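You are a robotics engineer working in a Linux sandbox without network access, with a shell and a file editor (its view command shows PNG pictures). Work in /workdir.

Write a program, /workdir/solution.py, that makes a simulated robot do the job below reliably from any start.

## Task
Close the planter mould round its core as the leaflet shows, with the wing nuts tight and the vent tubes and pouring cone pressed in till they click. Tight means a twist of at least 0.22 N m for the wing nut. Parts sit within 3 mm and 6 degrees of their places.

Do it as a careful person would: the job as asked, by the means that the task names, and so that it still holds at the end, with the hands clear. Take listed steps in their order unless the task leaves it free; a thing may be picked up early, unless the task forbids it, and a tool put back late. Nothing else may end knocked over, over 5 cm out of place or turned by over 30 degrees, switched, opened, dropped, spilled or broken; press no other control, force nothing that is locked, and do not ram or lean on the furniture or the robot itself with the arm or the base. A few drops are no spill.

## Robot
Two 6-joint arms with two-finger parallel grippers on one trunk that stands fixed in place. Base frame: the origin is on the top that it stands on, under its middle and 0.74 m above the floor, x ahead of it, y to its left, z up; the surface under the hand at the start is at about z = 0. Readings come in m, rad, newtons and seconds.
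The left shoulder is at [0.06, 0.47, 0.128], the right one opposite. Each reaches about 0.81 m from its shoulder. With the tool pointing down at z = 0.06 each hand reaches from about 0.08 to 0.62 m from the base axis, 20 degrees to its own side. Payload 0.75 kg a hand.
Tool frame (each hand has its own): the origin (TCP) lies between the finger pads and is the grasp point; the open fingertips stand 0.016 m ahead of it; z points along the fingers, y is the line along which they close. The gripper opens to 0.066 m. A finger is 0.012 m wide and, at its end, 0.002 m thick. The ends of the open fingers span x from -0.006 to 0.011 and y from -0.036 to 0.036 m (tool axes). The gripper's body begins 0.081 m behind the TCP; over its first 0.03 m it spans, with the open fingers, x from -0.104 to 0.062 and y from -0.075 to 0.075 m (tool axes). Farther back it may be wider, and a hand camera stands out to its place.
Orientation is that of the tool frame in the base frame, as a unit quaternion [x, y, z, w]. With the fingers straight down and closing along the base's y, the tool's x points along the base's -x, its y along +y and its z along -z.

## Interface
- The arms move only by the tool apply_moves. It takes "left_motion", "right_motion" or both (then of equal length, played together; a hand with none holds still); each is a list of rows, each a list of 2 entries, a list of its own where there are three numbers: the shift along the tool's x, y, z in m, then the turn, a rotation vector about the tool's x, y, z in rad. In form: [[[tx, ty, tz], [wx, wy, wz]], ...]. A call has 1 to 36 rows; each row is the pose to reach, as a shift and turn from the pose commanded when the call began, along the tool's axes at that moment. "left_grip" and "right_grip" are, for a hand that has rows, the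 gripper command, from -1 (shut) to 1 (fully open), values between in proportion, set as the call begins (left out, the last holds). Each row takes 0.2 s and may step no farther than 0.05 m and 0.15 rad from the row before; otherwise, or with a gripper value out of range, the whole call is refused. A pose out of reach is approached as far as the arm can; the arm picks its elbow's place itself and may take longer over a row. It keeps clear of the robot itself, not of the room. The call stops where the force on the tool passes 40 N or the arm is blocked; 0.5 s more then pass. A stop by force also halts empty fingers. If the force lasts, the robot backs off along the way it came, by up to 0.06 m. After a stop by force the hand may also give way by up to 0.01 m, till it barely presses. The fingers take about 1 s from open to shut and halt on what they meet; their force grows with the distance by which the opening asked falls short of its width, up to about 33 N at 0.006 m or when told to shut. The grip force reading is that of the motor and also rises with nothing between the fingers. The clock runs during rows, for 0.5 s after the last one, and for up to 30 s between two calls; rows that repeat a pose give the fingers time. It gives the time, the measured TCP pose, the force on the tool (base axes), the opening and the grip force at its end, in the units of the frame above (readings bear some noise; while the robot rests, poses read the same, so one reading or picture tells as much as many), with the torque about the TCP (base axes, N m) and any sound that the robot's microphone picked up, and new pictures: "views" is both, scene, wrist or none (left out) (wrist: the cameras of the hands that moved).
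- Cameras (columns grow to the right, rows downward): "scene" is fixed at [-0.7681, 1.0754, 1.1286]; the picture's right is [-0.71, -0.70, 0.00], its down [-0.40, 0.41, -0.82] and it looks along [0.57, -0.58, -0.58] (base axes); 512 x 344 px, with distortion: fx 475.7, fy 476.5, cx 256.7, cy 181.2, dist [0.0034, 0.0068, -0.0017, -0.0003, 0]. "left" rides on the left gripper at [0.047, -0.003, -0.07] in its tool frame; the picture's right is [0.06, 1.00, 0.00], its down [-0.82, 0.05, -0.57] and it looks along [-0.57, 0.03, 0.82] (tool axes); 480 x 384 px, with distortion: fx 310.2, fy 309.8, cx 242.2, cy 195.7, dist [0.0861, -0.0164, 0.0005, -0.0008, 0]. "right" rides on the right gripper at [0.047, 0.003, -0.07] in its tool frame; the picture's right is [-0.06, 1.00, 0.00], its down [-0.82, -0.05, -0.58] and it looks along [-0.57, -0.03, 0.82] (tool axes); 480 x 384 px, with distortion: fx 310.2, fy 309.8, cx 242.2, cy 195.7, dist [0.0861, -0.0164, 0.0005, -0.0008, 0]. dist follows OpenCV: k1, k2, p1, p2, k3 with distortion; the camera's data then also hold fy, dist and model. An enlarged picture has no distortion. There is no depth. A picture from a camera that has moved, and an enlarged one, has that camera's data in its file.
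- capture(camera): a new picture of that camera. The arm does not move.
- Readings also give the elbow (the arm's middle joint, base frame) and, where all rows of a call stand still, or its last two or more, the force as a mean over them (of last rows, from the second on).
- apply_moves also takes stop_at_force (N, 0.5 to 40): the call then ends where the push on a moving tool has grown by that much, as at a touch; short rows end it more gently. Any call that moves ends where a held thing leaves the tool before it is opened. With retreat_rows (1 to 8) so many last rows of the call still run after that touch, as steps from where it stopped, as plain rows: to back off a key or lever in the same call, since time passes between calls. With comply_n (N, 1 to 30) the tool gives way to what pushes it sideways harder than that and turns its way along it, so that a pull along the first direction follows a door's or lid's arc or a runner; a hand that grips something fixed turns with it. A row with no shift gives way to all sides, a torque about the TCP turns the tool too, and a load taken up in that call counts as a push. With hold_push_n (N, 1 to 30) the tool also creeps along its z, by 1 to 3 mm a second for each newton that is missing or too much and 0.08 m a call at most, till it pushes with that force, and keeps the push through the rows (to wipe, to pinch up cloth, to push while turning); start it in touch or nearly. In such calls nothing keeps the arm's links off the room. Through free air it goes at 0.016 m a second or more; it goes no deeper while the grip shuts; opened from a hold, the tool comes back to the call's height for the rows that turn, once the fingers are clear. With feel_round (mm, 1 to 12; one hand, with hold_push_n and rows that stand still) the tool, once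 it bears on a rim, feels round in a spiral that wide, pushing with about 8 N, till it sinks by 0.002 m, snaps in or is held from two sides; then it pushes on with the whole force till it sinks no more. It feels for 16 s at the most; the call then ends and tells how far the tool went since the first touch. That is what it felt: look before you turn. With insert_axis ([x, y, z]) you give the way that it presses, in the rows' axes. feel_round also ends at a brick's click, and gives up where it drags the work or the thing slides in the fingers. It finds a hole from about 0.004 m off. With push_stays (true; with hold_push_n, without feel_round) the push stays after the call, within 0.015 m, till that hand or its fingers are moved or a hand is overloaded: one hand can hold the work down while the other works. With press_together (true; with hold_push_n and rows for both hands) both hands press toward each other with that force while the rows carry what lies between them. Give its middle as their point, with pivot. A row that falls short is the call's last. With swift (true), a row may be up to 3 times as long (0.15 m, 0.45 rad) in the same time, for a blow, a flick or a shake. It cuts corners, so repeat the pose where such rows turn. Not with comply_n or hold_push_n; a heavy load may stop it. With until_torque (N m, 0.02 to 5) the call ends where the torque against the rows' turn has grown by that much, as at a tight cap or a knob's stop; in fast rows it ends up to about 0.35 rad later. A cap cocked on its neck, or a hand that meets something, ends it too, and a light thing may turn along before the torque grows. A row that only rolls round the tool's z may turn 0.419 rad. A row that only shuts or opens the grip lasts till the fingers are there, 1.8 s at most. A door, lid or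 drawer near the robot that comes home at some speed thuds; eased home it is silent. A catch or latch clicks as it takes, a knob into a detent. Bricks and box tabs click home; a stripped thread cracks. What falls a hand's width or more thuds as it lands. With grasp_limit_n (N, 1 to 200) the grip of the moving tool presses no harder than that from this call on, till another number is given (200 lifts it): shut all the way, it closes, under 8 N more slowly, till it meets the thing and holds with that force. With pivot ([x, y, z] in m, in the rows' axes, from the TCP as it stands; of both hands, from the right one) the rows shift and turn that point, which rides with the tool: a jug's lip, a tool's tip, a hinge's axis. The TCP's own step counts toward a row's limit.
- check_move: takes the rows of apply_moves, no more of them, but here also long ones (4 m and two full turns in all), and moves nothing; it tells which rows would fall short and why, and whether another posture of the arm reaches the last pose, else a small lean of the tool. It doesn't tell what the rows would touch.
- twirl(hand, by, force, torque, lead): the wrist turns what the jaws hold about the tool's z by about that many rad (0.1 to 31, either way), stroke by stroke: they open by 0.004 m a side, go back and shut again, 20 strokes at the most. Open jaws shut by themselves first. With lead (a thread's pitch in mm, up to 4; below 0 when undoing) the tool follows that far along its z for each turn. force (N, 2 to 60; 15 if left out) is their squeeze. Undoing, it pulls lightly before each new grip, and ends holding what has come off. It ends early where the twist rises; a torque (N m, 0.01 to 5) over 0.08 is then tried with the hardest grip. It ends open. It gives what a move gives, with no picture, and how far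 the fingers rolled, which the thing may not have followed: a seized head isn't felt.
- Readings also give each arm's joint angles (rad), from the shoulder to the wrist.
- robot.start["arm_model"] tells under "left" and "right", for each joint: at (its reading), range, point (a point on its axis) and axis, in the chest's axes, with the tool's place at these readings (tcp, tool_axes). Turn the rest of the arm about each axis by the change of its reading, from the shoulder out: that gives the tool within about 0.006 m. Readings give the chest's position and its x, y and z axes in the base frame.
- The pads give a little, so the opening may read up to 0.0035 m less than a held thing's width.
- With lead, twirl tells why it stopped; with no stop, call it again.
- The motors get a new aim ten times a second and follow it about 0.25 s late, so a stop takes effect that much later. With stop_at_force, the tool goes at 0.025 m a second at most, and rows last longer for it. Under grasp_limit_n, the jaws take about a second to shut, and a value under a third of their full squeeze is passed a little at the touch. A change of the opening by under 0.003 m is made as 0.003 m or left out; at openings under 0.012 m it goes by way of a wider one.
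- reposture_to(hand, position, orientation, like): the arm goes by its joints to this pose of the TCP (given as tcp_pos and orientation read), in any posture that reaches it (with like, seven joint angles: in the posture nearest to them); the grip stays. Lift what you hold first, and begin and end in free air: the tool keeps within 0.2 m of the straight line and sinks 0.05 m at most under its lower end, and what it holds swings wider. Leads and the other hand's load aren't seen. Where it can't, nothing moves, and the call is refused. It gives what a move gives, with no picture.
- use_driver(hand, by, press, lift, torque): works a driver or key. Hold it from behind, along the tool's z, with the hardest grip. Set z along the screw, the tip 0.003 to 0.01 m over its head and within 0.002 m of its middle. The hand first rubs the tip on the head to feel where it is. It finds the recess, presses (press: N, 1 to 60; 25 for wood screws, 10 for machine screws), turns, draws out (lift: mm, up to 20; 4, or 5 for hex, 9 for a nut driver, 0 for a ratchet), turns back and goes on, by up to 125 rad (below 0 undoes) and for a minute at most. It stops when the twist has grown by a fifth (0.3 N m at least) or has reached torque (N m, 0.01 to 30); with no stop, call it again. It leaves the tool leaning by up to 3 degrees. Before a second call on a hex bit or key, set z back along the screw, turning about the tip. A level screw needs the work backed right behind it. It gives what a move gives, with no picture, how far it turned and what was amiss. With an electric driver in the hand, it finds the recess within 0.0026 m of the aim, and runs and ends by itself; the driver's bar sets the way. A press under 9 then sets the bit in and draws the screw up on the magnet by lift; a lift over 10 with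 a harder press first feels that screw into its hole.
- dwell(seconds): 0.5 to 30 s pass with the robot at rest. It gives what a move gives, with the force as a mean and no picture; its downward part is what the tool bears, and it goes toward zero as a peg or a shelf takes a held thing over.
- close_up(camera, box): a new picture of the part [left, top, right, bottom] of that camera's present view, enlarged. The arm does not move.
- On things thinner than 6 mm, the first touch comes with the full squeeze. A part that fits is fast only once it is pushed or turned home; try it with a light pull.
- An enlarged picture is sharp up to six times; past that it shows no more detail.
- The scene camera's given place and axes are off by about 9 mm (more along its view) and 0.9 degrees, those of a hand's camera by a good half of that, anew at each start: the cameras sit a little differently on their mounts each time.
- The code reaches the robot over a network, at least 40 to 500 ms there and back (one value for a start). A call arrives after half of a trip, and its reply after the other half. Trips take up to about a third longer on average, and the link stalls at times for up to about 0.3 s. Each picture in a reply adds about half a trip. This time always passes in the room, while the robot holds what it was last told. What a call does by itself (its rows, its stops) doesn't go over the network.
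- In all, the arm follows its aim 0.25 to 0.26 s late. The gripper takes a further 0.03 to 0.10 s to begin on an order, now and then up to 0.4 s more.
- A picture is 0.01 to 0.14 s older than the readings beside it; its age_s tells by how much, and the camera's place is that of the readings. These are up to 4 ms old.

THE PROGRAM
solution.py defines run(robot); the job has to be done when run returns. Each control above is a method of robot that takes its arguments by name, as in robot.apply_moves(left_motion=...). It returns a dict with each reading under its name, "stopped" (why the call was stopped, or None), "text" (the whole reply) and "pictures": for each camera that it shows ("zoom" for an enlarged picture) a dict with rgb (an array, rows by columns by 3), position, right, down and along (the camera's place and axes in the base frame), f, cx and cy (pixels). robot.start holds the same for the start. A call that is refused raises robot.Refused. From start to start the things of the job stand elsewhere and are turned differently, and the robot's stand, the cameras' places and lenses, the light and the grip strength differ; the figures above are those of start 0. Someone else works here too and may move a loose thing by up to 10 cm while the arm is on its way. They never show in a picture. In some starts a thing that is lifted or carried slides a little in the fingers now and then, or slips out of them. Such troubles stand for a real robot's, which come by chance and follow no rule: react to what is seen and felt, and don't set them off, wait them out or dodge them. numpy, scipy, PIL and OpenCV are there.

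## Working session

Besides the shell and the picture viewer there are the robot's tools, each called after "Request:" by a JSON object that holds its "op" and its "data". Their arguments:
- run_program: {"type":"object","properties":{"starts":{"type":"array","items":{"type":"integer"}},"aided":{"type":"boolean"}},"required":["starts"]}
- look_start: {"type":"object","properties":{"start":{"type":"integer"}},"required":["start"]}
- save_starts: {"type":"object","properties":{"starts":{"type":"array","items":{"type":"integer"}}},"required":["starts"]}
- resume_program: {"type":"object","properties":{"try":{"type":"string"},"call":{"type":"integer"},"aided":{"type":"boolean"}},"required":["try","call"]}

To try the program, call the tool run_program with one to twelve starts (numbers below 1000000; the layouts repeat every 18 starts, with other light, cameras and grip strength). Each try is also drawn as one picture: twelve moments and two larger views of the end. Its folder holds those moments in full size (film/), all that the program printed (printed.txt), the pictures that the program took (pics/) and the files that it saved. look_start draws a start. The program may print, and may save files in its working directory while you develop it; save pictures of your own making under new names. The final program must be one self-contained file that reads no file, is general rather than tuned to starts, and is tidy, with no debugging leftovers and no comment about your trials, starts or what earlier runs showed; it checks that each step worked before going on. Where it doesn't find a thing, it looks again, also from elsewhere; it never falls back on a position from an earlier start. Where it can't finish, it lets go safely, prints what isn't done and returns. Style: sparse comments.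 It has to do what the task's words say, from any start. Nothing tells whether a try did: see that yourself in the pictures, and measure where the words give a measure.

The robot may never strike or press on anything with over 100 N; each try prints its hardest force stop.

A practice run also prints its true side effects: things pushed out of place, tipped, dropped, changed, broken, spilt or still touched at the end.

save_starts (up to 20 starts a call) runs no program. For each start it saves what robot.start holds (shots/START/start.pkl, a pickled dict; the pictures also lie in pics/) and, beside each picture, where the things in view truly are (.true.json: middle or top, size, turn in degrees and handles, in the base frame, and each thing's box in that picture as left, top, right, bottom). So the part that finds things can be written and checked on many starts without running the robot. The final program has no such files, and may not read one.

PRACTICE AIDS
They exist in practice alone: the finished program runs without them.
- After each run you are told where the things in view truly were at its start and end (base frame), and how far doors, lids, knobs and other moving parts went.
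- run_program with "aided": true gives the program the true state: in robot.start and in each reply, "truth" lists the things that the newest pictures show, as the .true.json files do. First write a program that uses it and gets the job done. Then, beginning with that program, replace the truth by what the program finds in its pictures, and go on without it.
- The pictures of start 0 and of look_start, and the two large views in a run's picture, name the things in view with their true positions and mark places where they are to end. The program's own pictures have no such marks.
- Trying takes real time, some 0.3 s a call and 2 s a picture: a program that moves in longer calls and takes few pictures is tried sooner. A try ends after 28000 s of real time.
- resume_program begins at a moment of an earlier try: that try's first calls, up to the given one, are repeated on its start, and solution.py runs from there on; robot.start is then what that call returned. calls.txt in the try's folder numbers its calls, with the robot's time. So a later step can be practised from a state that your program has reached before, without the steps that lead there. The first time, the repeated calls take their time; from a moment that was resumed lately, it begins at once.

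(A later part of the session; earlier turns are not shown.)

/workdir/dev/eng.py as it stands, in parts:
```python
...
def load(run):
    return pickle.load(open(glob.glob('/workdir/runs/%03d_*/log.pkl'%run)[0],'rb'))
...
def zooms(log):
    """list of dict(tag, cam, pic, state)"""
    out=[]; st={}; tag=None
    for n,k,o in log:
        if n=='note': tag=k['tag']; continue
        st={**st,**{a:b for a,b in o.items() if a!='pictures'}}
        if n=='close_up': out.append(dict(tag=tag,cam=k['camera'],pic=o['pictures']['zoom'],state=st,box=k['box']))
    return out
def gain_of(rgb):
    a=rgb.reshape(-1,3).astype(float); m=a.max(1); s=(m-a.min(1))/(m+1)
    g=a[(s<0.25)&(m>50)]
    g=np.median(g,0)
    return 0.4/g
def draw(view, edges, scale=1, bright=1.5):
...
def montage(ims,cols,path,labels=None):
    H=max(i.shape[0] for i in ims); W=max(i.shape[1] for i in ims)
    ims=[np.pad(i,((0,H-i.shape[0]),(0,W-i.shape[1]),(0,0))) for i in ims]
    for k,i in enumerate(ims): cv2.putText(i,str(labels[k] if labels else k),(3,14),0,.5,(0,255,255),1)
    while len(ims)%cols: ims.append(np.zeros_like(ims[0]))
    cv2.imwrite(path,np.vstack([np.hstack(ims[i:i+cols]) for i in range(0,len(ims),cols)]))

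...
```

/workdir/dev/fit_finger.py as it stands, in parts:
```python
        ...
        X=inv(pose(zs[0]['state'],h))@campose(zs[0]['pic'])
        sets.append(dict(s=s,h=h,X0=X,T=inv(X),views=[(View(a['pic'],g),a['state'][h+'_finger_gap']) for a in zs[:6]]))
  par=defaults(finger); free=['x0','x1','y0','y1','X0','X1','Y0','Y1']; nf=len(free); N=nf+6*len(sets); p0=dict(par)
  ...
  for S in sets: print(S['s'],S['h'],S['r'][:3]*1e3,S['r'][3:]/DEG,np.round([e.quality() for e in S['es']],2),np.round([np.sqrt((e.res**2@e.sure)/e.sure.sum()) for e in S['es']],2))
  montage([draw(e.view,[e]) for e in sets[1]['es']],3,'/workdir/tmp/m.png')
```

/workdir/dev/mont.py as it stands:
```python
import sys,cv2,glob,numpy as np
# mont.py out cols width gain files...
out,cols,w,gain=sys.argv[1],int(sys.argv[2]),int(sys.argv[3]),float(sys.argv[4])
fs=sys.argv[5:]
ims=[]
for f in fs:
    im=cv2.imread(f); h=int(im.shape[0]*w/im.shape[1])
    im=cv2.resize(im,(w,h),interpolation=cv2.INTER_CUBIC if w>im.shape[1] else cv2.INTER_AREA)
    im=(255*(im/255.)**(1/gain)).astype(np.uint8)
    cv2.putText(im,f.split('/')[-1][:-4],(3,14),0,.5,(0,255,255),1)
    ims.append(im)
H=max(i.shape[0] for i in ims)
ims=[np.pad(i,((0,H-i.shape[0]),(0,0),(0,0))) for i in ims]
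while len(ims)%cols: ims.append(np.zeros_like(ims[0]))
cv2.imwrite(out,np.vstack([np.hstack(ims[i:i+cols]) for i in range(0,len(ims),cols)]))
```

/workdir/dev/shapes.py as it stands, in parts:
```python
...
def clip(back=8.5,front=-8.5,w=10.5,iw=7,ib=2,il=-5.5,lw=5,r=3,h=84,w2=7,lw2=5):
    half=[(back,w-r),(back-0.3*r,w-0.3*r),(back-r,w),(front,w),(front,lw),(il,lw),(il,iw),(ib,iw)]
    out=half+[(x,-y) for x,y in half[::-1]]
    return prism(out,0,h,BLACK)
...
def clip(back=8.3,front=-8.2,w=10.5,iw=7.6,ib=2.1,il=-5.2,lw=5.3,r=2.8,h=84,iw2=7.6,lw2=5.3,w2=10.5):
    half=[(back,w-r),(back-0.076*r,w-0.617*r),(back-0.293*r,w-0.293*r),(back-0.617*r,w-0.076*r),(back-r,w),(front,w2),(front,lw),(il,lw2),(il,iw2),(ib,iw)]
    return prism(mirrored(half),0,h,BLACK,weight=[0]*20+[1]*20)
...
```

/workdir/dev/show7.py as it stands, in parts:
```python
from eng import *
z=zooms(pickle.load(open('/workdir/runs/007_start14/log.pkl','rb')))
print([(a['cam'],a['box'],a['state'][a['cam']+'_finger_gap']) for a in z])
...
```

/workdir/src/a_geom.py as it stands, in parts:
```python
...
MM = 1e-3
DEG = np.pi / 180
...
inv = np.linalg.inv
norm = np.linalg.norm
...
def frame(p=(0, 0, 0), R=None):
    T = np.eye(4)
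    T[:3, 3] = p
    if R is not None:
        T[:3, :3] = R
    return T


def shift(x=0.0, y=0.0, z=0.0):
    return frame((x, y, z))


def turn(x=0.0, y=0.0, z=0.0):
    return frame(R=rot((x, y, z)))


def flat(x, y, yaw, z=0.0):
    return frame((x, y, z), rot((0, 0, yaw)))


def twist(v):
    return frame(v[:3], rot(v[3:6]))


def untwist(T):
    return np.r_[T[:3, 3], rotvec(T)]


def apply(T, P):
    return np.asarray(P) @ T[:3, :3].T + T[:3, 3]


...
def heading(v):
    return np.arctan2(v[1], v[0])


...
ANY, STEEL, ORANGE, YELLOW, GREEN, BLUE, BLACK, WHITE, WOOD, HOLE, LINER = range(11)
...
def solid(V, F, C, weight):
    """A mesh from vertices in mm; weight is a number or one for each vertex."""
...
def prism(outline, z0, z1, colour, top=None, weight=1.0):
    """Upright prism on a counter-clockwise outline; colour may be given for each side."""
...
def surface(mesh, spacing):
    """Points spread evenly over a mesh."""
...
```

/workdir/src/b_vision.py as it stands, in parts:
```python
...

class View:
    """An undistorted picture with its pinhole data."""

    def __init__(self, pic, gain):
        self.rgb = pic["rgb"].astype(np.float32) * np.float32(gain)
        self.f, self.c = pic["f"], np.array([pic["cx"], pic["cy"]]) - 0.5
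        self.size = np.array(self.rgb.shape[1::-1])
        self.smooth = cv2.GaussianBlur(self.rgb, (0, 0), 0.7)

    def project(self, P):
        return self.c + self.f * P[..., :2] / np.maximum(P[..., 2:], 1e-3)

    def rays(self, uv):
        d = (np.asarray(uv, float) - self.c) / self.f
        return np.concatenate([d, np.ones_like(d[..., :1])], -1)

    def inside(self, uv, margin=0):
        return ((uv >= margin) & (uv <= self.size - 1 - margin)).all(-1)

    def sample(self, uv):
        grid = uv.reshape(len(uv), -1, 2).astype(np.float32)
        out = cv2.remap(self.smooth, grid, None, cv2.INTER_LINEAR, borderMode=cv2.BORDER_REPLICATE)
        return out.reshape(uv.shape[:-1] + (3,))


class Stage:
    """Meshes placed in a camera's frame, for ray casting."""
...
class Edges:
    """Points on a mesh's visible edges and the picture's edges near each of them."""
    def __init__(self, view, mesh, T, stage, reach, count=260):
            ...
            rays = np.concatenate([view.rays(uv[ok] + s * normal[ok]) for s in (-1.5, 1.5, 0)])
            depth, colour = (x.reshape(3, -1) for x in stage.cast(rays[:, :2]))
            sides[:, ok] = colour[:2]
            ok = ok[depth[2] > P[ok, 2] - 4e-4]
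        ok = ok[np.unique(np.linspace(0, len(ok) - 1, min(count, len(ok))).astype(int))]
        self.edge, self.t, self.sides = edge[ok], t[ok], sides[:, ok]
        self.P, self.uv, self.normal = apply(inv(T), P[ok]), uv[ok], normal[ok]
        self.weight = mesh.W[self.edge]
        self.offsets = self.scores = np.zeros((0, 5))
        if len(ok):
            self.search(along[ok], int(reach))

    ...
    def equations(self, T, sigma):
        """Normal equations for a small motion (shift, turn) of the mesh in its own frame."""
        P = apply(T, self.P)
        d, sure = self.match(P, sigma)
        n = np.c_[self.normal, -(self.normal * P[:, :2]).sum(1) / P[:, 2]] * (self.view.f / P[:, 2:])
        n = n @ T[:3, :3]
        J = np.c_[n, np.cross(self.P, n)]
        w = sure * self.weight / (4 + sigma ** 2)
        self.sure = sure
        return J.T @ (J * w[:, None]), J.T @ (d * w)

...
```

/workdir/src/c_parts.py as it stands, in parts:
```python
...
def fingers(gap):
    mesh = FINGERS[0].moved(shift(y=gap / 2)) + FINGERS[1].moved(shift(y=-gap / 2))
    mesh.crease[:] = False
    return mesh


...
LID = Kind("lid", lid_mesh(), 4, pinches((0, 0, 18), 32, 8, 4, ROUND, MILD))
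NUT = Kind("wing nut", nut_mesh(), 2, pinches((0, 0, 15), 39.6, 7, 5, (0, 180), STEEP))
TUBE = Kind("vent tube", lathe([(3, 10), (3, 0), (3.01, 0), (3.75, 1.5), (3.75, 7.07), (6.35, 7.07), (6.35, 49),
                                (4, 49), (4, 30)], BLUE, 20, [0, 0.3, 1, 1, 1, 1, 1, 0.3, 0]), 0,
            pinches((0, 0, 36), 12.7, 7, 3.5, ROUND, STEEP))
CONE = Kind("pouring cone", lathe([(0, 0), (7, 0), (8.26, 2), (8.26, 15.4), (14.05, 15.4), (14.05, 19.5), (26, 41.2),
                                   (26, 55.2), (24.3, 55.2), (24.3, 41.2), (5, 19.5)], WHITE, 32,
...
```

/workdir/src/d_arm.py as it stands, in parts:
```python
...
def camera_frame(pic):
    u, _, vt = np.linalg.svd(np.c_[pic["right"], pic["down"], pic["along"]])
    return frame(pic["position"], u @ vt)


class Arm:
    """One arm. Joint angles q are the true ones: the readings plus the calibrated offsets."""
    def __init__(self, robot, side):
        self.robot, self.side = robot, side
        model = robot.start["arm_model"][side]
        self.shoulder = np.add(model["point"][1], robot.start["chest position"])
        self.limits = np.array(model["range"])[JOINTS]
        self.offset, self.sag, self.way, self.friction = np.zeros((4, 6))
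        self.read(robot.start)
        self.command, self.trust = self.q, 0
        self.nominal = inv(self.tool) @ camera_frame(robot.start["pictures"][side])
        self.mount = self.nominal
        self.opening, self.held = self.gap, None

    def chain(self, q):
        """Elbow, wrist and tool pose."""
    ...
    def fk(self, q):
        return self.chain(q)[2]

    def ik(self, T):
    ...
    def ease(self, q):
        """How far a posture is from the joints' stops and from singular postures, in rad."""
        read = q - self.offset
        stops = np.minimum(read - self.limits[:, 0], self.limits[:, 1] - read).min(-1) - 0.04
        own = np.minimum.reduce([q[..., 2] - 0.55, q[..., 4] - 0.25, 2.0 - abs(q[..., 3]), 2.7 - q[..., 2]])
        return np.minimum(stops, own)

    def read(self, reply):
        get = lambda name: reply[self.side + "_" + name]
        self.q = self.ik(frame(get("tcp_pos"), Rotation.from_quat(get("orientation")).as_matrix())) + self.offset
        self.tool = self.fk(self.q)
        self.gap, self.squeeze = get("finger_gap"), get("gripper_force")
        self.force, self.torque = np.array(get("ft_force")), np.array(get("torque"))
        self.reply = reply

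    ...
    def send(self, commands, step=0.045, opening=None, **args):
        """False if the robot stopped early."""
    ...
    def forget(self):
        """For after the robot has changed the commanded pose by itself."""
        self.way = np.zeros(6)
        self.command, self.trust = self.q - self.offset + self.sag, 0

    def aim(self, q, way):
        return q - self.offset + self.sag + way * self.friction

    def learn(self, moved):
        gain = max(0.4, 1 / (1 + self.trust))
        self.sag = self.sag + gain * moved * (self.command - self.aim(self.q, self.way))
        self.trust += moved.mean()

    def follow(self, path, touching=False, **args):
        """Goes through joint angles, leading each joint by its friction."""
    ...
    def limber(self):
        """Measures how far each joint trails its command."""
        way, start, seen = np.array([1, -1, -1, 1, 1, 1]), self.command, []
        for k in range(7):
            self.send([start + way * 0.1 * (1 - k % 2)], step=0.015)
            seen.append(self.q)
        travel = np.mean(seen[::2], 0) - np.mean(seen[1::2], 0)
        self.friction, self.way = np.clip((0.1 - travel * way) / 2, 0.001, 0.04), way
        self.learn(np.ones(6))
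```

```bash
cd /workdir; python3 - <<'EOF'
p='/workdir/src/a_geom.py'; s=open(p).read()
s=s.replace('''def apply(T, P):''','''def adjoint(T):
    R = T[:3, :3]
    return np.block([[R, np.cross(T[:3, 3], R.T).T], [np.zeros((3, 3)), R]])


def apply(T, P):''')
open(p,'w').write(s)
p='/workdir/src/b_vision.py'; s=open(p).read()
s=s.replace("self.offsets = self.scores = np.zeros((0, 5))","self.offsets = self.scores = np.zeros((0, 5))\n        self.sure = np.zeros(len(ok))")
s=s.replace("w = sure * self.weight / (4 + sigma ** 2)","w = sure * self.weight / (4 + sigma ** 2 + (0.5 * MM * self.view.f / P[:, 2]) ** 2)")
open(p,'w').write(s)
EOF
cat > src/e_fit.py <<'EOF'
# ---------------------------------------------------------------- fitting models to pictures

class Shot:
    """A wrist picture with the joint readings it was taken at."""

    def __init__(self, arm, pic):
        self.arm, self.gap, self.view = arm, arm.gap, View(pic, arm.gain)
        self.read = arm.ik(camera_frame(pic) @ inv(arm.nominal))

    def tool(self):
        return self.arm.fk(self.read + self.arm.offset)

    def camera(self):
        return self.tool() @ self.arm.mount

    def pixels(self, P):
        return self.view.project(apply(inv(self.camera()), P))

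    def ground(self, uv, z):
        """Where the rays through these pixels reach the height z."""
        C = self.camera()
        d = self.view.rays(uv) @ C[:3, :3].T
        return C[:3, 3] + d * (z - C[2, 3]) / np.minimum(d[..., 2:], -1e-3)


class Fit:
    """The pose near a guess at which a mesh's edges lie on the pictures' edges.

    The guess is good to `spread` (shift in mm, turn in degrees) in the frame `axes`;
    `error` is how far off an edge may be at first; `around` lists what can hide the mesh.
    """

    def __init__(self, mesh, guess, shots, axes, spread, error, around=(), count=220):
        cameras = [inv(shot.camera()) for shot in shots]
        scale = [shot.view.f / norm(apply(C @ guess, mesh.V.mean(0))) for shot, C in zip(shots, cameras)]
        others = [[(m, C @ T) for m, T in around] for C in cameras]
        if mesh.C[0] != BLACK or len(mesh.V) > 16:
            for hiding, shot in zip(others, shots):
                hiding.append((fingers(shot.gap), inv(shot.arm.mount)))
        weight = 1 / (np.array(spread) * np.repeat([MM, DEG], 3))
        pose = guess
        while True:
            sigmas = [max(1.3, error * s) for s in scale]
            self.edges = [Edges(shot.view, mesh, C @ pose, Stage([(mesh, C @ pose)] + hiding), 2.5 * sigma + 1, count)
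                          for shot, C, hiding, sigma in zip(shots, cameras, others, sigmas)]
            for share in (1, 0.85, 0.7, 0.6):
                terms = [e.equations(C @ pose, max(1.3, share * sigma))
                         for e, C, sigma in zip(self.edges, cameras, sigmas)]
                self.information, g = (sum(t) for t in zip(*terms))
                J = weight[:, None] * adjoint(inv(axes) @ pose)
                r = weight * untwist(inv(axes) @ pose @ inv(guess) @ axes)
                pose = pose @ twist(np.linalg.solve(self.information + J.T @ J, g - J.T @ r))
            if max(sigmas) < 2.5:
                break
            error *= 0.42
        self.pose, self.seen = pose, sum(e.weight.sum() for e in self.edges)
        self.quality = sum(e.sure @ e.weight for e in self.edges) / (self.seen + 3)


def root(information, shift_floor, turn_floor):
    """Whitening matrix for a fit's error, with a floor under its precision."""
    covariance = inv(information + 1e-3 * np.eye(6)) + np.diag(np.repeat([shift_floor, turn_floor], 3) ** 2)
    return np.linalg.cholesky(inv(covariance)).T


class Calibration:
    """Finds the arms' joint offsets and camera mounts from views of the plate and of the fingers."""

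    def __init__(self, arms):
        self.arms, self.origin, self.plate = arms, np.eye(4), np.eye(4)
        self.x = np.zeros(30)
        self.spread = np.r_[np.tile(np.r_[[2 * DEG] * 6, 4 * MM, 4 * MM, 6 * MM, [0.6 * DEG] * 3], 2),
                            0.1, 0.1, 0.3 * MM, 0.05 * DEG, 0.05 * DEG, 1]
        self.plates, self.hands = [], []

    def add_plate(self, shot, fit):
        if not self.plates:
            self.origin = flat(*fit.pose[:2, 3], heading(fit.pose[:, 0]))
        self.plates.append((shot, inv(shot.camera()) @ fit.pose, root(fit.information, 0.2 * MM, 0.06 * DEG)))
        self.solve()

    def add_fingers(self, arm, shots):
        tool = shots[0].tool()
        for error in (4 * MM, 1.5 * MM, 0.6 * MM, 0.3 * MM):
            seen = []
            for shot in shots:
                tool = shot.tool()
                fit = Fit(fingers(shot.gap), tool, [shot], tool, (4, 4, 6, 1, 1, 1), error, count=120)
                seen.append((arm, inv(shot.camera()) @ fit.pose, root(fit.information, 0.3 * MM, 0.3 * DEG)))
            self.hands = [h for h in self.hands if h[0] is not arm] + seen
            self.solve()

    def residuals(self, x):
        for arm, own in zip(self.arms, x[:24].reshape(2, 12)):
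            arm.offset, arm.mount = own[:6], arm.nominal @ twist(own[6:])
        self.plate = self.origin @ twist(x[24:])
        out = [W @ untwist(inv(T) @ inv(shot.camera()) @ self.plate) for shot, T, W in self.plates]
        return np.array(out + [W @ untwist(inv(T) @ inv(arm.mount)) for arm, T, W in self.hands])

    def solve(self):
        before = [arm.offset.copy() for arm in self.arms]
        for _ in range(4):
            r = self.residuals(self.x)
            J = np.stack([self.residuals(self.x + 1e-6 * e) - r for e in np.eye(30)], -1) * 1e6
            w = 1 / (1 + (r ** 2).sum(1) / (40 + 3 * np.median((r ** 2).sum(1))))
            H = np.einsum("nij,nik,n->jk", J, J, w) + np.diag(self.spread ** -2)
            self.x = self.x - np.linalg.solve(H, np.einsum("nij,ni,n->j", J, r, w) + self.x / self.spread ** 2)
        self.misfit = norm(self.residuals(self.x), axis=1)
        for arm, old in zip(self.arms, before):
            arm.q = arm.q + arm.offset - old
            arm.tool = arm.fk(arm.q)
EOF
cat > dev/test_cal.py <<'EOF'
from eng import *
import time
class R: pass
log=load(5); r=R(); r.start=log[0][2]
arms={h:Arm(r,h) for h in ('left','right')}
zs=zooms(log)
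cal=Calibration([arms['left'],arms['right']])
z7=zooms(pickle.load(open('/workdir/runs/007_start14/log.pkl','rb')))
t=time.time()
for h,a in arms.items():
    zz=[z for z in z7 if z['cam']==h]; a.gain=gain_of(zz[0]['pic']['rgb']); shots=[]
    for z in zz[:6]:
        a.gap=z['state'][h+'_finger_gap']
        if z['pic']['f']<400: shots.append(Shot(a,z['pic']))
    print([s.gap for s in shots])
    cal.add_fingers(a,shots); print(h,untwist(inv(a.nominal)@a.mount)*np.repeat([1e3,1/DEG],3),cal.misfit)
print(time.time()-t)
cal.plate=flat(.31,.008,-np.pi/2); ims=[]
for z in zs:
    h=z['cam']; a=arms[h]; a.gap=z['state'][h+'_finger_gap']
    if z['tag'] and 'lid' in str(z['tag']): continue
    s=Shot(a,z['pic']); t=time.time()
    n=sum(p[0].arm is a for p in cal.plates)
    f=Fit(PLATE.mesh,cal.plate,[s],s.tool(),(10,10,10,3,3,3),(12 if n<1 else 6 if n<3 else 3)*MM); t1=time.time()-t
    d=untwist(inv(cal.plate)@f.pose)*np.repeat([1e3,1/DEG],3)
    if f.quality>.4: cal.add_plate(s,f)
    print(h,z['tag'],'q %.2f'%f.quality,np.round(d,2),'%.2f %.2f'%(t1,time.time()-t-t1))
    ims.append(draw(s.view,f.edges))
print(np.round(cal.misfit,1)); print(cal.plate)
for a in arms.values(): print(a.offset/DEG,untwist(inv(a.nominal)@a.mount)*np.repeat([1e3,1/DEG],3))
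montage(ims[:12],4,'/workdir/tmp/m.png')
EOF
cd dev; python3 test_cal.py
```

```text
[0.0659, 0.0429, 0.02]
left [ 1.8904  0.9949  2.0172  0.0672 -0.0031 -0.5447] [0.2154 0.2725 0.3862]
[0.0659, 0.0429, 0.02]
right [-2.3676 -3.2748  5.7722 -0.0366 -0.0523  0.3887] [0.2154 0.2725 0.3862 0.1962 0.2568 0.417 ]
0.751258373260498
right None q 0.80 [ 5.62 10.88  2.38  1.88 -0.89 -0.53] 0.09 0.06
right None q 0.81 [-1.58  1.    0.9   0.2  -0.1   0.17] 0.06 0.09
right None q 0.81 [-0.03  0.13 -0.37  0.29 -0.    0.09] 0.06 0.08
right None q 0.83 [-0.43  0.08 -0.39  0.29 -0.06  0.01] 0.05 0.11
right None q 0.84 [-1.17  0.24  0.14  0.32  0.15  0.  ] 0.05 0.12
right None q 0.84 [-0.22 -0.07 -0.09  0.35  0.11 -0.07] 0.05 0.13
right None q 0.84 [ 0.61 -0.09 -0.39  0.12 -0.08  0.03] 0.05 0.15
right None q 0.82 [ 0.46 -0.76 -0.72 -0.12 -0.06  0.15] 0.06 0.17
right None q 0.82 [-0.58 -1.15 -0.45 -0.17 -0.2   0.14] 0.07 0.17
right None q 0.83 [-0.4  -0.17  0.45 -0.14  0.07  0.11] 0.04 0.18
right None q 0.81 [-0.06  0.07 -0.28 -0.36  0.03  0.  ] 0.05 0.19
right None q 0.82 [-0.31 -0.38 -0.56  0.04 -0.12  0.07] 0.05 0.20
right None q 0.83 [-0.34 -0.01  0.2  -0.13  0.07  0.02] 0.05 0.22
right None q 0.82 [-0.41  0.25  0.03 -0.15  0.09 -0.05] 0.05 0.24
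right None q 0.80 [-0.68  0.33  0.35 -0.25  0.08  0.05] 0.05 0.24
right None q 0.81 [-0.33  0.26  0.1  -0.16  0.2   0.1 ] 0.05 0.24
right None q 0.70 [ 0.76  1.26  0.23  0.06 -0.24 -0.31] 0.01 0.26
right None q 0.83 [-0.35 -0.28  0.53  0.28  0.81  0.04] 0.01 0.26
right None q 0.82 [-3.87 -1.34 -2.39  0.11  1.08  0.24] 0.01 0.26
right None q 0.82 [-0.99 -1.1  -0.54 -0.44  0.62  0.15] 0.01 0.27
right None q 0.81 [-0.63  0.77 -1.6  -0.07 -0.22  0.01] 0.02 0.28
right None q 0.71 [ 0.26  0.56 -0.44 -0.16  0.12 -0.28] 0.01 0.29
right None q 0.61 [-1.07  0.75 -0.46 -0.14  0.51 -0.21] 0.01 0.30
right None q 0.85 [-3.2  -0.83 -1.81 -0.04  0.85 -0.14] 0.01 0.31
right None q 0.64 [ 0.    0.97  0.61 -0.03 -0.04 -0.29] 0.01 0.32
right None q 0.19 [-1.1  -0.61  0.87  0.02  0.42  0.21] 0.01 0.00
right None q 0.00 [-0. -0. -0. -0. -0.  0.] 0.01 0.00
left None q 0.80 [ 3.36 13.39 -0.53  1.19  1.14 -2.56] 0.08 0.33
left None q 0.78 [0.79 0.22 0.76 0.23 0.01 0.15] 0.05 0.35
left None q 0.80 [ 0.02 -0.52 -0.06  0.18 -0.08  0.02] 0.05 0.36
left None q 0.82 [ 0.1  -0.11  0.43  0.39 -0.03  0.07] 0.04 0.37
left None q 0.83 [-0.22  0.6   0.5   0.6  -0.06  0.06] 0.04 0.39
left None q 0.82 [-0.6   0.18  0.48  0.34  0.02 -0.05] 0.04 0.39
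left None q 0.83 [ 0.03 -0.15  0.27  0.21  0.13  0.04] 0.04 0.41
left None q 0.81 [-0.81  0.37 -1.05  0.04  0.24  0.32] 0.04 0.42
left None q 0.78 [-0.46  0.45 -1.04  0.07  0.32  0.3 ] 0.05 0.43
left None q 0.82 [-0.15  0.2   0.46  0.05  0.21  0.09] 0.03 0.45
left None q 0.83 [ 0.2   0.11  0.66  0.28 -0.02 -0.01] 0.04 0.46
left None q 0.77 [-0.33 -0.06 -0.65 -0.09  0.37  0.19] 0.04 0.47
left None q 0.82 [ 0.09  0.06  0.17  0.07  0.11 -0.01] 0.04 0.48
left None q 0.81 [ 0.21 -0.75 -0.67  0.07 -0.05 -0.02] 0.04 0.49
left None q 0.80 [-0.07  0.18  0.05  0.02 -0.05  0.04] 0.04 0.50
left None q 0.81 [-0.33  0.13 -0.21  0.02 -0.11  0.  ] 0.04 0.52
[5.7 1.5 1.2 1.1 1.3 1.7 1.1 1.1 2.  1.1 1.8 1.3 1.7 1.5 2.2 1.6 0.8 1.3 1.1 1.3 2.9 0.4 0.7 2.3 0.9 0.6 1.6 0.5 1.3 2.3 1.8 1.9 1.7 2.4 1.5 1.7 2.2 1.1 2.9 0.5 1.4 2.2 2.2 1.9 2.5 2.3 1.6]
[[-0.0027  1.      0.001   0.3118]
 [-1.     -0.0027 -0.0015  0.0087]
 [-0.0015 -0.001   1.      0.0001]
 [ 0.      0.      0.      1.    ]]
[ 0.7277 -0.3677  0.1916 -1.4415 -0.2659 -1.7663] [ 2.8559  0.9862  1.48    0.2741 -0.324  -0.4876]
[-1.1436  0.1287  0.0131  2.9382 -0.0671  0.3455] [-2.9035 -3.482   4.691  -0.0789  0.1957  0.3865]
```

```bash
cd /workdir; cat > src/f_plan.py <<'EOF'
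# ---------------------------------------------------------------- clearance and routes

def block(x0, x1, y, z0, z1):
    return prism([(x1, -y), (x1, y), (x0, y), (x0, -y)], z0, z1, BLACK)


def finger_points():
    rings = ((-73, -30, 27, 6, 27), (-50, -30, 27, 6, 27), (-30, -19.5, 16.5, 4, 23), (16, -3, 8, 0, 2.5))
    V = [(x, y, z) for z, a, b, c, d in rings for x, y in ((b, c), (b, d), (a, d), (a, c))]
    sides = prism(box(1, 1), 0, 1, BLACK).F
    return surface(solid(V, np.concatenate([sides + 4 * k for k in range(3)]), BLACK, 1), 0.008)


BODY = surface(block(-41, 34, 79, -104, -78) + block(-29, 21, 79, -80, -69) + block(-45, 35, 35, -230, -104)
               + block(-111, -45, 29, -137, -88) + block(30, 66, 24, -94, -67), 0.015)
FINGER = finger_points()


def hand_points(opening, load=None):
    """The hand and what it holds, in the tool's frame."""
    one = FINGER + [0, opening / 2, 0]
    return np.concatenate([one, one * [1, -1, 1], BODY] + ([] if load is None else [load]))


def placed(T, P):
    return P @ np.swapaxes(T[..., :3, :3], -1, -2) + T[..., None, :3, 3]


class Map:
    """Heights of what stands on the table, grown by several margins."""

    CELL, CORNER, SHAPE = 0.002, np.array([-0.3, -0.9]), (600, 900)
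    MARGINS = np.float32([0, 2, 4, 6, 8, 12, 18, 26]) * np.float32(MM)

    def __init__(self, meshes):
        tri = np.concatenate([apply(T, m.V)[m.F[m.N @ T[2, :3] > -0.1]] for m, T in meshes])
        tri = tri[np.argsort(tri[:, :, 2].max(1))]
        cells = np.round(16 * (tri[:, :, 1::-1] - self.CORNER[::-1]) / self.CELL).astype(np.int32)
        height = np.full(self.SHAPE, -1, np.float32)
        for corners, z in zip(cells, tri[:, :, 2].max(1).tolist()):
            cv2.fillConvexPoly(height, corners, z, cv2.LINE_8, 4)
        layers = []
        for margin in self.MARGINS:
            r = int(round(margin / self.CELL))
            layers.append(cv2.dilate(height, (np.hypot(*np.mgrid[-r:r + 1, -r:r + 1]) < r + 0.45).astype(np.uint8)))
        self.layers = np.stack(layers, -1)

    def gaps(self, P):
        """Each point's distance from the things on the table; below 0 inside them."""
        cell = np.clip(np.round((P[..., :2] - self.CORNER) / self.CELL).astype(int), 0, np.array(self.SHAPE) - 1)
        above = P[..., 2:].astype(np.float32) - self.layers[cell[..., 0], cell[..., 1]]
        return np.minimum(above, self.MARGINS).max(-1)

    def clearance(self, arm, q, points, table=0.0):
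        """For each posture in q. `table` is added to the height over the table top."""
        out = []
        for chunk in np.array_split(q, len(q) // 60 + 1):
            elbow, wrist, T = arm.chain(chunk)
            P = placed(T, points)
            forearm = wrist[:, None] + np.linspace(0, 1, 12)[:, None] * (elbow - wrist)[:, None] - 0.04 * EZ
            gap = np.minimum(self.gaps(P).min(1), self.gaps(forearm).min(1))
            out.append(np.minimum(gap, P[..., 2].min(1) + table))
        return np.concatenate(out)


def line(arm, start, end, step=0.015):
    """Postures along a straight line between two poses of the tool, without the first."""
    move = untwist(inv(start) @ end)
    n = int(max(norm(move[:3]) / step, norm(move[3:]) / 0.1)) + 1
    return arm.ik(np.array([start @ twist(move * k / n) for k in range(1, n + 1)]))


def duration(path):
    return sum(abs((b - a) * [1.5, 1.5, 1.5, 1, 1, 1]).max() for a, b in zip(path, path[1:]))


def route(arm, goal, obstacles, points, start=None):
    """Postures that lead to a goal, rising at both ends and between them as far as needed, and their clearance."""
    def raised(q, heights):
        out = [arm.ik(shift(z=h) @ arm.fk(q)) for h in heights]
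        return [(0, q)] + [(h, p) for h, p in zip(heights, out) if arm.ease(p) > min(0, arm.ease(q)) - 0.02
                           and abs(p - q).max() < 1.5]

    def upright(q, h):
        return list(line(arm, arm.fk(q), shift(z=h) @ arm.fk(q), 0.04)) if h else []

    start = arm.q if start is None else start
    heights, options = (0.03, 0.06, 0.1, 0.15, 0.22), []
    for up, a in raised(start, heights):
        for down, b in raised(goal, heights):
            half = (a + b) / 2
            for middle in [m for _, m in raised(half, (0.07, 0.15, 0.25))] + [half - [0, 0.4, 0, 0, 0, 0]]:
                options.append((duration([start, a, middle, b, goal]), up, down, [a, middle, b]))
    best = None
    for _, up, down, via in sorted(options, key=lambda o: o[0]):
        q = np.concatenate([np.linspace(a, b, int(duration([a, b]) / 0.06) + 2) for a, b in zip(via, via[1:])])
        floor = min(0, arm.ease(via[0]), arm.ease(via[2])) - 0.1
        gap = obstacles.clearance(arm, q[::4], points).min() if arm.ease(q).min() > floor else -1
        if best is None or gap > best[0] + MM:
            gap = min(gap, obstacles.clearance(arm, q, points).min())
            if best is None or gap > best[0] + MM:
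                best = gap, upright(start, up) + via[1:2] + upright(goal, down)[::-1] + [goal]
            if gap > 0.02:
                break
    return best[1], best[0]
EOF
python3 - <<'EOF'
p='/workdir/src/d_arm.py'; s=open(p).read()
s=s.replace('''        own = np.minimum.reduce([q[..., 2] - 0.55, q[..., 4] - 0.25, 2.0 - abs(q[..., 3]), 2.7 - q[..., 2]])
''','''        bend, roll = np.sin(q[..., 4]), q[..., 5]
        housing = np.arccos((bend * (25 * abs(np.sin(roll)) - 107 * np.cos(roll)) - 67 * np.cos(q[..., 4])) / 129)
        own = np.minimum.reduce([q[..., 2] - 0.55, 2.7 - q[..., 2], q[..., 4] - 0.3, 2.6 - abs(q[..., 3]),
                                 housing - 0.45])
''')
s=s.replace('''"""How far a posture is from the joints' stops and from singular postures, in rad."""''','''"""How far a posture is from the joints' stops, from singular postures and from the hand meeting the arm."""''')
s=s.replace('''        self.way = np.zeros(6)
        self.command, self.trust = self.q - self.offset + self.sag, 0
''','''        self.way, self.sag = np.zeros(6), self.rest_sag
        self.command, self.trust = self.q - self.offset + self.sag, 0
''')
s=s.replace("self.offset, self.sag, self.way, self.friction = np.zeros((4, 6))","self.offset, self.sag, self.rest_sag, self.way, self.friction = np.zeros((5, 6))")
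s=s.replace('''        self.sag = self.sag + gain * moved * (self.command - self.aim(self.q, self.way))
''','''        self.sag = self.sag + gain * moved * np.clip(self.command - self.aim(self.q, self.way), -0.04, 0.04)
''')
s=s.replace('''        self.learn(np.ones(6))''','''        self.learn(np.ones(6))
        self.rest_sag = self.sag''')
s=s.replace("self.opening, self.held = self.gap, None","self.opening, self.held, self.gain = self.gap, None, table_gain(robot.start[\"pictures\"][side][\"rgb\"])")
open(p,'w').write(s)
p='/workdir/src/b_vision.py'; s=open(p).read()
s=s.replace('''class View:''','''def table_gain(rgb):
    """Factors for the colour channels that bring the grey table to 0.4."""
    a = rgb.reshape(-1, 3)[::5].astype(float)
    grey = a[(np.ptp(a, axis=1) < 0.25 * a.max(1)) & (a.max(1) > 45)]
    return 0.4 / np.median(grey if len(grey) else a + 1, 0)


class View:''')
open(p,'w').write(s)
EOF
cat > src/h_hands.py <<'EOF'
# ---------------------------------------------------------------- looking, picking and carrying

class Trouble(Exception):
    pass


class Thing:
    def __init__(self, kind, pose):
        self.kind, self.pose, self.seat = kind, pose, None

    def centre(self):
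        return apply(self.pose, self.kind.centre)

    def points(self):
        return apply(self.pose, self.kind.points)


CAMERA_DOWN = turn(z=-QUARTER_TURN) @ turn(x=np.pi)
STAND = [(prism(box(45, 45), 0, 900, BLACK), shift(-0.045))] + [
    (prism(box(95, 95), 0, 90, BLACK), shift(0.03, y)) for y in (0.47, -0.47)]


class Hands:
    """Both arms and what is known of the things on the table."""

    def __init__(self, robot):
        self.robot = robot
        self.arms = [Arm(robot, "left"), Arm(robot, "right")]
        self.things, self.fixtures = [], list(STAND)
        self.active = None

    def meshes(self, without=()):
        held = [arm.held for arm in self.arms]
        return [(t.kind.mesh, t.pose) for t in self.things if t not in without and t not in held]

    def map(self, without=()):
        return Map(self.meshes(without) + self.fixtures)

    def outline(self, arm, opening=None):
        load = arm.held and apply(arm.hold, arm.held.kind.points)
        return hand_points(max(arm.gap, opening or 0), load)

    def park(self, arm):
        q = np.array([np.sign(arm.shoulder[1]) * 0.25, -0.5, 1.9, 0, 1.5, 0])
        if abs(arm.q - q).max() > 0.2:
            self.go(arm, q)

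    def go(self, arm, q, opening=None):
        path, gap = route(arm, q, self.map(), self.outline(arm, opening))
        self.note("go", arm.side, q, gap, len(path))
        if gap < 0:
            raise Trouble("no clear way for the %s arm" % arm.side)
        if not arm.follow(path, opening=opening) or abs(arm.q - q).max() > 0.12:
            raise Trouble("the %s arm was stopped on its way" % arm.side)

    def travel(self, arm, T, opening=None):
        for other in self.arms:
            if other is not arm:
                self.park(other)
        self.go(arm, arm.ik(T), opening)

    def straight(self, arm, T, step=0.02, **args):
        return arm.follow(line(arm, arm.tool, T), step=step, **args)

    def shoot(self, arm, points=None, margin=0.006):
        """A picture, enlarged to the given points."""
        pic = self.robot.start["pictures"][arm.side]
        size = np.array(pic["rgb"].shape[1::-1])
        middle, half = size / 2, size / 2
        if points is not None:
            P = apply(inv(arm.tool @ arm.mount), points)
            z = np.maximum(P[:, 2:], 0.03)
            uv = P[:, :2] / z * pic["f"] * 1.02 + [pic["cx"], pic["cy"]]
            grow = margin * pic["f"] / z
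            lo, hi = np.clip((uv - grow).min(0), 0, size), np.clip((uv + grow).max(0), 0, size)
            half = size / 2 * np.clip(((hi - lo) / size).max(), 0.2, 1)
            middle = np.clip((lo + hi) / 2, half, size - half)
        window = [int(round(v)) for v in np.r_[middle - half, middle + half]]
        return Shot(arm, self.robot.close_up(camera=arm.side, box=window)["pictures"]["zoom"])

    def gaze(self, arm, point, distance, yaw, pitch=0.0, roll=0.0):
        """Tool pose from which the camera looks at a point; yaw counts from the line from the shoulder."""
        bearing = heading(point - arm.shoulder) + yaw
        camera = frame(point) @ turn(z=bearing) @ turn(y=-pitch) @ turn(x=roll) @ shift(z=distance)
        return camera @ turn(z=np.pi) @ CAMERA_DOWN @ inv(arm.mount)

    def around(self, thing, arm=None):
        """What may hide a thing."""
        near = [t for t in self.things if norm(t.centre() - thing.centre()) > 0.25]
        out = self.meshes(near + [thing])
        if arm is not None and arm.held not in (None, thing):
            out.append((arm.held.kind.mesh, arm.tool @ arm.hold))
        return out

    def refit(self, thing, shots, error, spread=None):
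        spread = spread or (error / MM, error / MM, 0.7, 0.3, 0.3, 0.1 * error / max(thing.kind.size) / DEG * 20)
        fit = Fit(thing.kind.mesh, thing.pose, shots, frame(thing.centre()), spread, error,
                  self.around(thing, shots[0].arm))
        self.note("refit", thing, fit, shots)
        return fit

    def note(self, *what):
        pass
EOF
cat > dev/lab.py <<'EOF'
"""dev harness: checkpoints, logging, truth seeds"""
from eng import *
import copyreg, time, traceback, os
KINDS={k.name:k for k in list(globals().values()) if isinstance(k,Kind)}
def _kind(n): return KINDS[n]
copyreg.pickle(Kind,lambda k:(_kind,(k.name,)))
def say(*a):
    with open('o.txt','a') as f: print(*a,file=f)
def U(T): return np.round(untwist(T)*np.repeat([1e3,1/DEG],3),2)
class Rob:
    def __init__(s,robot,n=0,start=None):
        s.r=robot; s.n=n; s.Refused=robot.Refused; s.start=start or robot.start; s.log=[]; s.truth={}; s.time=0; s.wall=0
    def __getattr__(s,name):
        if name.startswith('__'): raise AttributeError(name)
        def f(**k):
            t=time.time(); out=getattr(s.r,name)(**k); s.n+=1; s.wall+=time.time()-t
            s.time=out.get('time_s',s.time)
            if 'truth' in out: s.truth=out['truth']
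            s.log.append((s.n,name,k,{a:b for a,b in out.items() if a not in('pictures','truth')}))
            known=('time_s','left_','right_','chest ')
            extra=[l for l in out['text'].split('\n') if l and not l.startswith(known) and 'of its own' not in l and not l.startswith('truth')]
            if extra or out['stopped']: say('   [%d %s]'%(s.n,name),out['stopped'] or '',' | '.join(extra)[:400])
            return out
        return f
    def __reduce__(s): return (dict,(dict(n=s.n,start=s.start),))
def checkpoint(job,name):
    os.makedirs('/workdir/ck',exist_ok=True)
    pickle.dump(job,open('/workdir/ck/%s.pkl'%name,'wb'))
    say('== checkpoint',name,os.path.basename(os.getcwd()),'call',job.robot.n,'t=%.0f'%job.robot.time)
def restore(robot,name):
    job=pickle.load(open('/workdir/ck/%s.pkl'%name,'rb'))
    job.robot=Rob(robot,**job.robot)
    for a in job.arms: a.robot=job.robot
    return job
def snap(job,tag,shots,*fits):
    n=len(glob.glob('d_*.png'))
    ims=[draw(s.view,[e for f in fits for e in f.edges if e.view is s.view]) for s in shots]
    cv2.imwrite('d_%03d_%s.png'%(n,tag.replace(' ','')),np.hstack(ims))
def note(self,what,*a):
    if what=='refit':
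        thing,fit,shots=a
        say('  refit',thing.kind.name,'q=%.2f'%fit.quality,'n=%d'%fit.seen,U(inv(frame(thing.centre()))@fit.pose@inv(thing.pose)@frame(thing.centre())))
        snap(self,thing.kind.name,shots,fit)
    elif what=='go':
        if a[2]<0.015: say('  go',a[0],np.round(a[1],2),'gap %.0f'%(a[2]*1e3),a[3])
    else: say(' ',what,*a)
Hands.note=note
def truth_pose(t):
    x,y,z=t['centre']; yaw=t['yaw']*DEG; n=t['name']
    if n=='mould plate': return PLATE,flat(x,y,yaw)
    if n=='mould core': return CORE,flat(x,y,0)
    if n=='mould quarter': return QUARTER,flat(x,y,yaw)@shift(-.061)
    if n=='flange clip': return CLIP,flat(x,y,yaw,.005)
    if n=='mould lid': return LID,flat(x,y,yaw)
    if n=='wing nut': return NUT,flat(x,y,yaw,.009)@turn(x=np.pi/2)@shift(z=-.0115)
    if n=='vent tube': return TUBE,flat(x,y,yaw+np.pi/2,.0065)@turn(x=np.pi/2)@shift(z=-.0245)
    if n=='pouring cone': return CONE,flat(x,y,0)
def guarded(f):
    def run(robot):
        box=[]; t=time.time()
        try: f(robot,box)
        except Exception: say(traceback.format_exc())
        if box:
            r=box[0].robot; pickle.dump(r.log,open('log.pkl','wb'))
            say('calls',r.n,'sim %.0f'%r.time,'wall %.0f'%(time.time()-t),'in calls %.0f'%r.wall,'cpu %.0f'%time.process_time())
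    return run
EOF
cat > solution.py <<'EOF'
import sys; sys.path.insert(0,'/workdir/dev')
from lab import *
@guarded
def run(robot,box):
    job=Hands(Rob(robot)); box.append(job)
    job.things=[Thing(*truth_pose(t)) for t in robot.start['truth']]
    job.things.append(Thing(CONE,flat(.4966,-.1265,0)))
    job.fixtures.append((prism(box_(40,200),0,260,WHITE),shift(.62,0.0)))
    say([t.kind.name for t in job.things])
    plate=job.things[0]; cal=Calibration(job.arms); cal.plate=plate.pose
    for a in job.arms:
        a.limber(); say(a.side,a.friction,a.sag)
        shots=[job.shoot(a)]
        for gap in (.04,.018):
            a.send([a.command]*2,opening=gap); shots.append(job.shoot(a))
        cal.add_fingers(a,shots)
    for a in job.arms:
        for k,(yaw,pitch,roll,d) in enumerate([(0,0,0,.27),(70,10,0,.27),(130,25,-15,.28),(0,50,0,.3),(-130,25,15,.28),(-70,10,0,.27)]):
            T=job.gaze(a,apply(cal.plate,[0,0,.04]),d,yaw*DEG,pitch*DEG,roll*DEG)
            q=a.ik(T); say(np.round(q,2),a.ease(q))
            if a.ease(q)<0: continue
            job.travel(a,T,opening=OPEN)
            s=job.shoot(a,plate.points(),.01)
            f=Fit(PLATE.mesh,cal.plate,[s],s.tool(),(10,10,10,3,3,3),(12 if k<1 else 6 if k<3 else 3)*MM)
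            snap(job,'cal',[s],f); say(a.side,'q %.2f'%f.quality,U(inv(cal.plate)@f.pose))
            cal.add_plate(s,f); plate.pose=cal.plate
    say(np.round(cal.misfit,1)); say(cal.plate)
    for a in job.arms: say(a.offset/DEG,U(inv(a.nominal)@a.mount))
    checkpoint(job,'cal14')
import eng; box_=eng.box
EOF
cd dev; python3 -c "
from lab import *
class R: pass
r=R(); r.start=pickle.load(open('/workdir/shots/14/start.pkl','rb'))
j=Hands(r); a=j.arms[0]
print(len(BODY),len(FINGER))
T=j.gaze(a,np.array([.3,0,0]),.3,0,35*DEG); print(T, a.ik(T))
T=j.gaze(a,np.array([.3,0,0]),.3,0,0); print(T, a.ik(T))
print(a.fk(np.array([.25,-0.5,1.9,0,1.5,0])))
t=time.time(); m=j.map(); print(time.time()-t)
t=time.time(); print(route(a,a.ik(T),m,j.outline(a))); print(time.time()-t)
"
```

```text
412 182
[[-0.4014  0.9159 -0.0013  0.2434]
 [ 0.9159  0.4014  0.0019  0.1108]
 [ 0.0023 -0.0004 -1.      0.176 ]
 [ 0.      0.      0.      1.    ]] [-1.0983  0.1591  1.5421 -0.0003  1.4427  0.0594]
[[-0.3187  0.9109 -0.262   0.2996]
 [ 0.7539  0.4112  0.5124  0.0009]
 [ 0.5745 -0.0343 -0.8178  0.2155]
 [ 0.      0.      0.      1.    ]] [-1.0984  1.0021  0.196  -0.0003  2.5568  0.059 ]
[[-0.9408 -0.2474  0.2318  0.3039]
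 [-0.2402  0.9689  0.0592  0.5323]
 [-0.2392  0.     -0.971   0.2768]
 [ 0.      0.      0.      1.    ]]
0.05639982223510742
([array([-0.2387,  0.089 ,  1.394 ,  0.0011,  1.6795, -0.2366]), array([-0.6686,  0.5455,  0.795 ,  0.0004,  2.1181, -0.0888]), array([-1.0984,  1.0021,  0.196 , -0.0003,  2.5568,  0.059 ])], np.float64(0.026000000536441803))
0.01229715347290039
```

```bash
cd /workdir; python3 - <<'EOF'
p='/workdir/src/h_hands.py'; s=open(p).read()
s=s.replace('''    def around(self, thing, arm=None):''','''    def usable(self, arm, poses, obstacles, margin=0.02):
        """The postures for those of the poses that are within reach and clear."""
        q = arm.ik(np.array(poses))
        q = q[arm.ease(q) > 0.03]
        return q[obstacles.clearance(arm, q, self.outline(arm)) > margin] if len(q) else q

    def varied_views(self, arm, point, count):
        poses = [self.gaze(arm, point, 0.28, yaw * DEG, pitch * DEG, roll * DEG)
                 for yaw in range(-165, 180, 30) for pitch in (0, 20, 40) for roll in (-20, 0, 20)]
        q = self.usable(arm, poses, self.map())
        chosen = [q[norm(q - arm.q, axis=1).argmin()]]
        while len(chosen) < count:
            chosen.append(q[norm((q[:, None] - chosen) * [2, 2, 2, 1, 1.5, 0.5], axis=2).min(1).argmax()])
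        order = chosen[:1]
        for _ in chosen[1:]:
            order.append(min((c for c in chosen if not any(c is o for o in order)),
                             key=lambda c: duration([order[-1], c])))
        return [arm.fk(q) for q in order]

    def around(self, thing, arm=None):''')
open(p,'w').write(s)
p='/workdir/solution.py'; s=open(p).read()
a=s.index("        for k,(yaw"); b=s.index("            job.travel(a,T")
s=s[:a]+"        for k,T in enumerate(job.varied_views(a,apply(cal.plate,[0,0,.04]),6)):\n            say(np.round(a.ik(T),2))\n"+s[b:]
open(p,'w').write(s)
EOF
```

```text
(no output)
```

Request:
{"op": "run_program", "data": {"starts": [14], "aided": true}}

```text
start 14: the program ran to its end; ended at 48 s after 37 calls; force stops 0; side effects: none; picture: runs/020_start14/film.png
truly, at the start (base frame, m): mould plate middle [0.31, 0.008, 0.063], turned -90.0 degrees; mould core middle [0.5, 0.069, 0.035], turned 166.0 degrees; mould quarter middle [0.344, 0.511, 0.045], turned 125.0 degrees; flange clip middle [0.247, 0.384, 0.047], turned 90.0 degrees; mould quarter middle [0.335, 0.284, 0.045], turned 125.0 degrees; flange clip middle [0.299, 0.384, 0.047], turned 90.0 degrees; mould quarter middle [0.445, 0.174, 0.045], turned -114.0 degrees; flange clip middle [0.351, 0.384, 0.047], turned 90.0 degrees; mould quarter middle [0.525, 0.322, 0.045], turned 26.0 degrees; flange clip middle [0.403, 0.384, 0.047], turned 90.0 degrees; mould lid middle [0.265, -0.198, 0.015], turned -94.0 degrees; wing nut middle [0.22, -0.31, 0.009], turned 176.0 degrees; vent tube middle [0.438, 0.05, 0.007], turned 73.0 degrees; wing nut middle [0.419, -0.5, 0.009], turned 51.0 degrees; vent tube middle [0.319, -0.477, 0.007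], turned 73.0 degrees; wing nut middle [0.263, -0.47, 0.009], turned -113.0 degrees
truly, at the end (base frame, m): mould plate middle [0.31, 0.008, 0.063], turned -90.0 degrees; mould core middle [0.5, 0.069, 0.035], turned 166.0 degrees; mould quarter middle [0.344, 0.511, 0.045], turned 125.0 degrees; flange clip middle [0.247, 0.384, 0.047], turned 90.0 degrees; mould quarter middle [0.335, 0.284, 0.045], turned 125.0 degrees; mould quarter middle [0.445, 0.174, 0.045], turned -114.0 degrees; flange clip middle [0.351, 0.384, 0.047], turned 90.0 degrees; mould quarter middle [0.525, 0.322, 0.045], turned 26.0 degrees; flange clip middle [0.403, 0.384, 0.047], turned 90.0 degrees; mould lid middle [0.265, -0.198, 0.015], turned -94.0 degrees; vent tube middle [0.438, 0.05, 0.007], turned 73.0 degrees; wing nut middle [0.419, -0.5, 0.009], turned 51.0 degrees; vent tube middle [0.319, -0.477, 0.007], turned 73.0 degrees; wing nut middle [0.263, -0.47, 0.009], turned -113.0 degrees; vent tube middle [0.49, -0.059, 0.007], turned 48.0 degrees; wing nut middle [0.501, -0.233, 0.009], turned -31.0 degrees
```

```bash
cd /workdir; cat $(ls -d runs/*|tail -1)/o.txt
```

```text
['plate', 'core', 'quarter', 'clip', 'quarter', 'clip', 'quarter', 'clip', 'quarter', 'clip', 'lid', 'wing nut', 'vent tube', 'wing nut', 'vent tube', 'wing nut', 'pouring cone']
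   [1 apply_moves]  left joints allow a turn about the tool's z of: [3.142, -2.793]
   [2 apply_moves]  left joints allow a turn about the tool's z of: [3.142, -2.793]
   [3 apply_moves]  left joints allow a turn about the tool's z of: [3.142, -2.793]
   [4 apply_moves]  left joints allow a turn about the tool's z of: [3.142, -2.793]
   [5 apply_moves]  left joints allow a turn about the tool's z of: [3.142, -2.793]
   [6 apply_moves]  left joints allow a turn about the tool's z of: [3.142, -2.793]
   [7 apply_moves]  left joints allow a turn about the tool's z of: [3.142, -2.793]
left [0.0031 0.0082 0.0102 0.0046 0.0011 0.0058] [ 0.0006 -0.0065  0.0049  0.0028 -0.0047  0.0009]
   [9 apply_moves]  left joints allow a turn about the tool's z of: [3.142, -2.793]
   [11 apply_moves]  left joints allow a turn about the tool's z of: [3.142, -2.793]
   [13 apply_moves]  right joints allow a turn about the tool's z of: [3.316, -2.618]
   [14 apply_moves]  right joints allow a turn about the tool's z of: [3.491, -2.443]
   [15 apply_moves]  right joints allow a turn about the tool's z of: [3.316, -2.618]
   [16 apply_moves]  right joints allow a turn about the tool's z of: [3.491, -2.443]
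   [17 apply_moves]  right joints allow a turn about the tool's z of: [3.316, -2.618]
   [18 apply_moves]  right joints allow a turn about the tool's z of: [3.491, -2.443]
   [19 apply_moves]  right joints allow a turn about the tool's z of: [3.316, -2.618]
right [0.0041 0.0089 0.0098 0.0044 0.0032 0.0048] [ 0.001  -0.0012  0.0003  0.0006 -0.0015  0.0047]
   [21 apply_moves]  right joints allow a turn about the tool's z of: [3.316, -2.618]
   [23 apply_moves]  right joints allow a turn about the tool's z of: [3.316, -2.618]
[-1.44 -0.09  1.86 -0.29  1.32  0.34]
   [25 apply_moves]  right joints allow a turn about the tool's z of: [2.967, -2.967]
   [26 apply_moves]  left joints allow a turn about the tool's z of: [2.618, -3.316]
left q 0.32 [ -9.21 -15.37  -5.2   -3.11  -1.76  -1.73]
[-1.32  0.17  1.54 -0.26  1.56  0.94]
   [28 apply_moves]  left joints allow a turn about the tool's z of: [2.094, -4.014]
left q 0.27 [ 2.51  3.05 -0.59 -0.8  -2.42 -2.43]
[-1.33  0.51  1.01 -0.17  1.84  1.41]
   [30 apply_moves]  left joints allow a turn about the tool's z of: [1.571, -4.363]
left q 0.34 [-4.54 -2.66 -3.63 -1.56 -1.02 -2.67]
[-1.31  0.21  1.49 -0.23  1.25  2.13]
   [32 apply_moves]  left joints allow a turn about the tool's z of: [0.873, -5.061]
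left q 0.29 [-0.45 -1.69 -1.89  0.44 -0.35 -0.28]
[-1.33  0.57  0.93 -0.29  1.58  2.56]
   [34 apply_moves]  left joints allow a turn about the tool's z of: [0.349, -5.585]
left q 0.29 [ 1.42 -0.17  0.   -0.15  0.07  0.56]
[-1.33  0.57  0.93 -0.29  1.58  2.56]
   [36 apply_moves]  left joints allow a turn about the tool's z of: [0.349, -5.585]
left q 0.27 [-0.25 -0.03 -2.24 -0.08  0.27 -0.13]
Traceback (most recent call last):
  File "/workdir/dev/lab.py", line 61, in run
    try: f(robot,box)
         ~^^^^^^^^^^^
  File "solution.py", line 18, in run
    for k,T in enumerate(job.varied_views(a,apply(cal.plate,[0,0,.04]),6)):
                         ~~~~~~~~~~~~~~~~^^^^^^^^^^^^^^^^^^^^^^^^^^^^^^^^
  File "/workdir/src/h_hands.py", line 97, in varied_views
    chosen = [q[norm(q - arm.q, axis=1).argmin()]]
                ~~~~~~~~~~~~~~~~~~~~~~~~~~~~~~^^
ValueError: attempt to get argmin of an empty sequence

calls 37 sim 48 wall 43 in calls 41 cpu 3
```

```bash
cd /workdir; sed -i "s/'of its own' not in l/'of its own' not in l and 'joints allow' not in l/" dev/lab.py; python3 dev/mont.py tmp/m.png 3 480 1 $(ls -d runs/*|tail -1)/d_*.png
```

```text
(no output)
```

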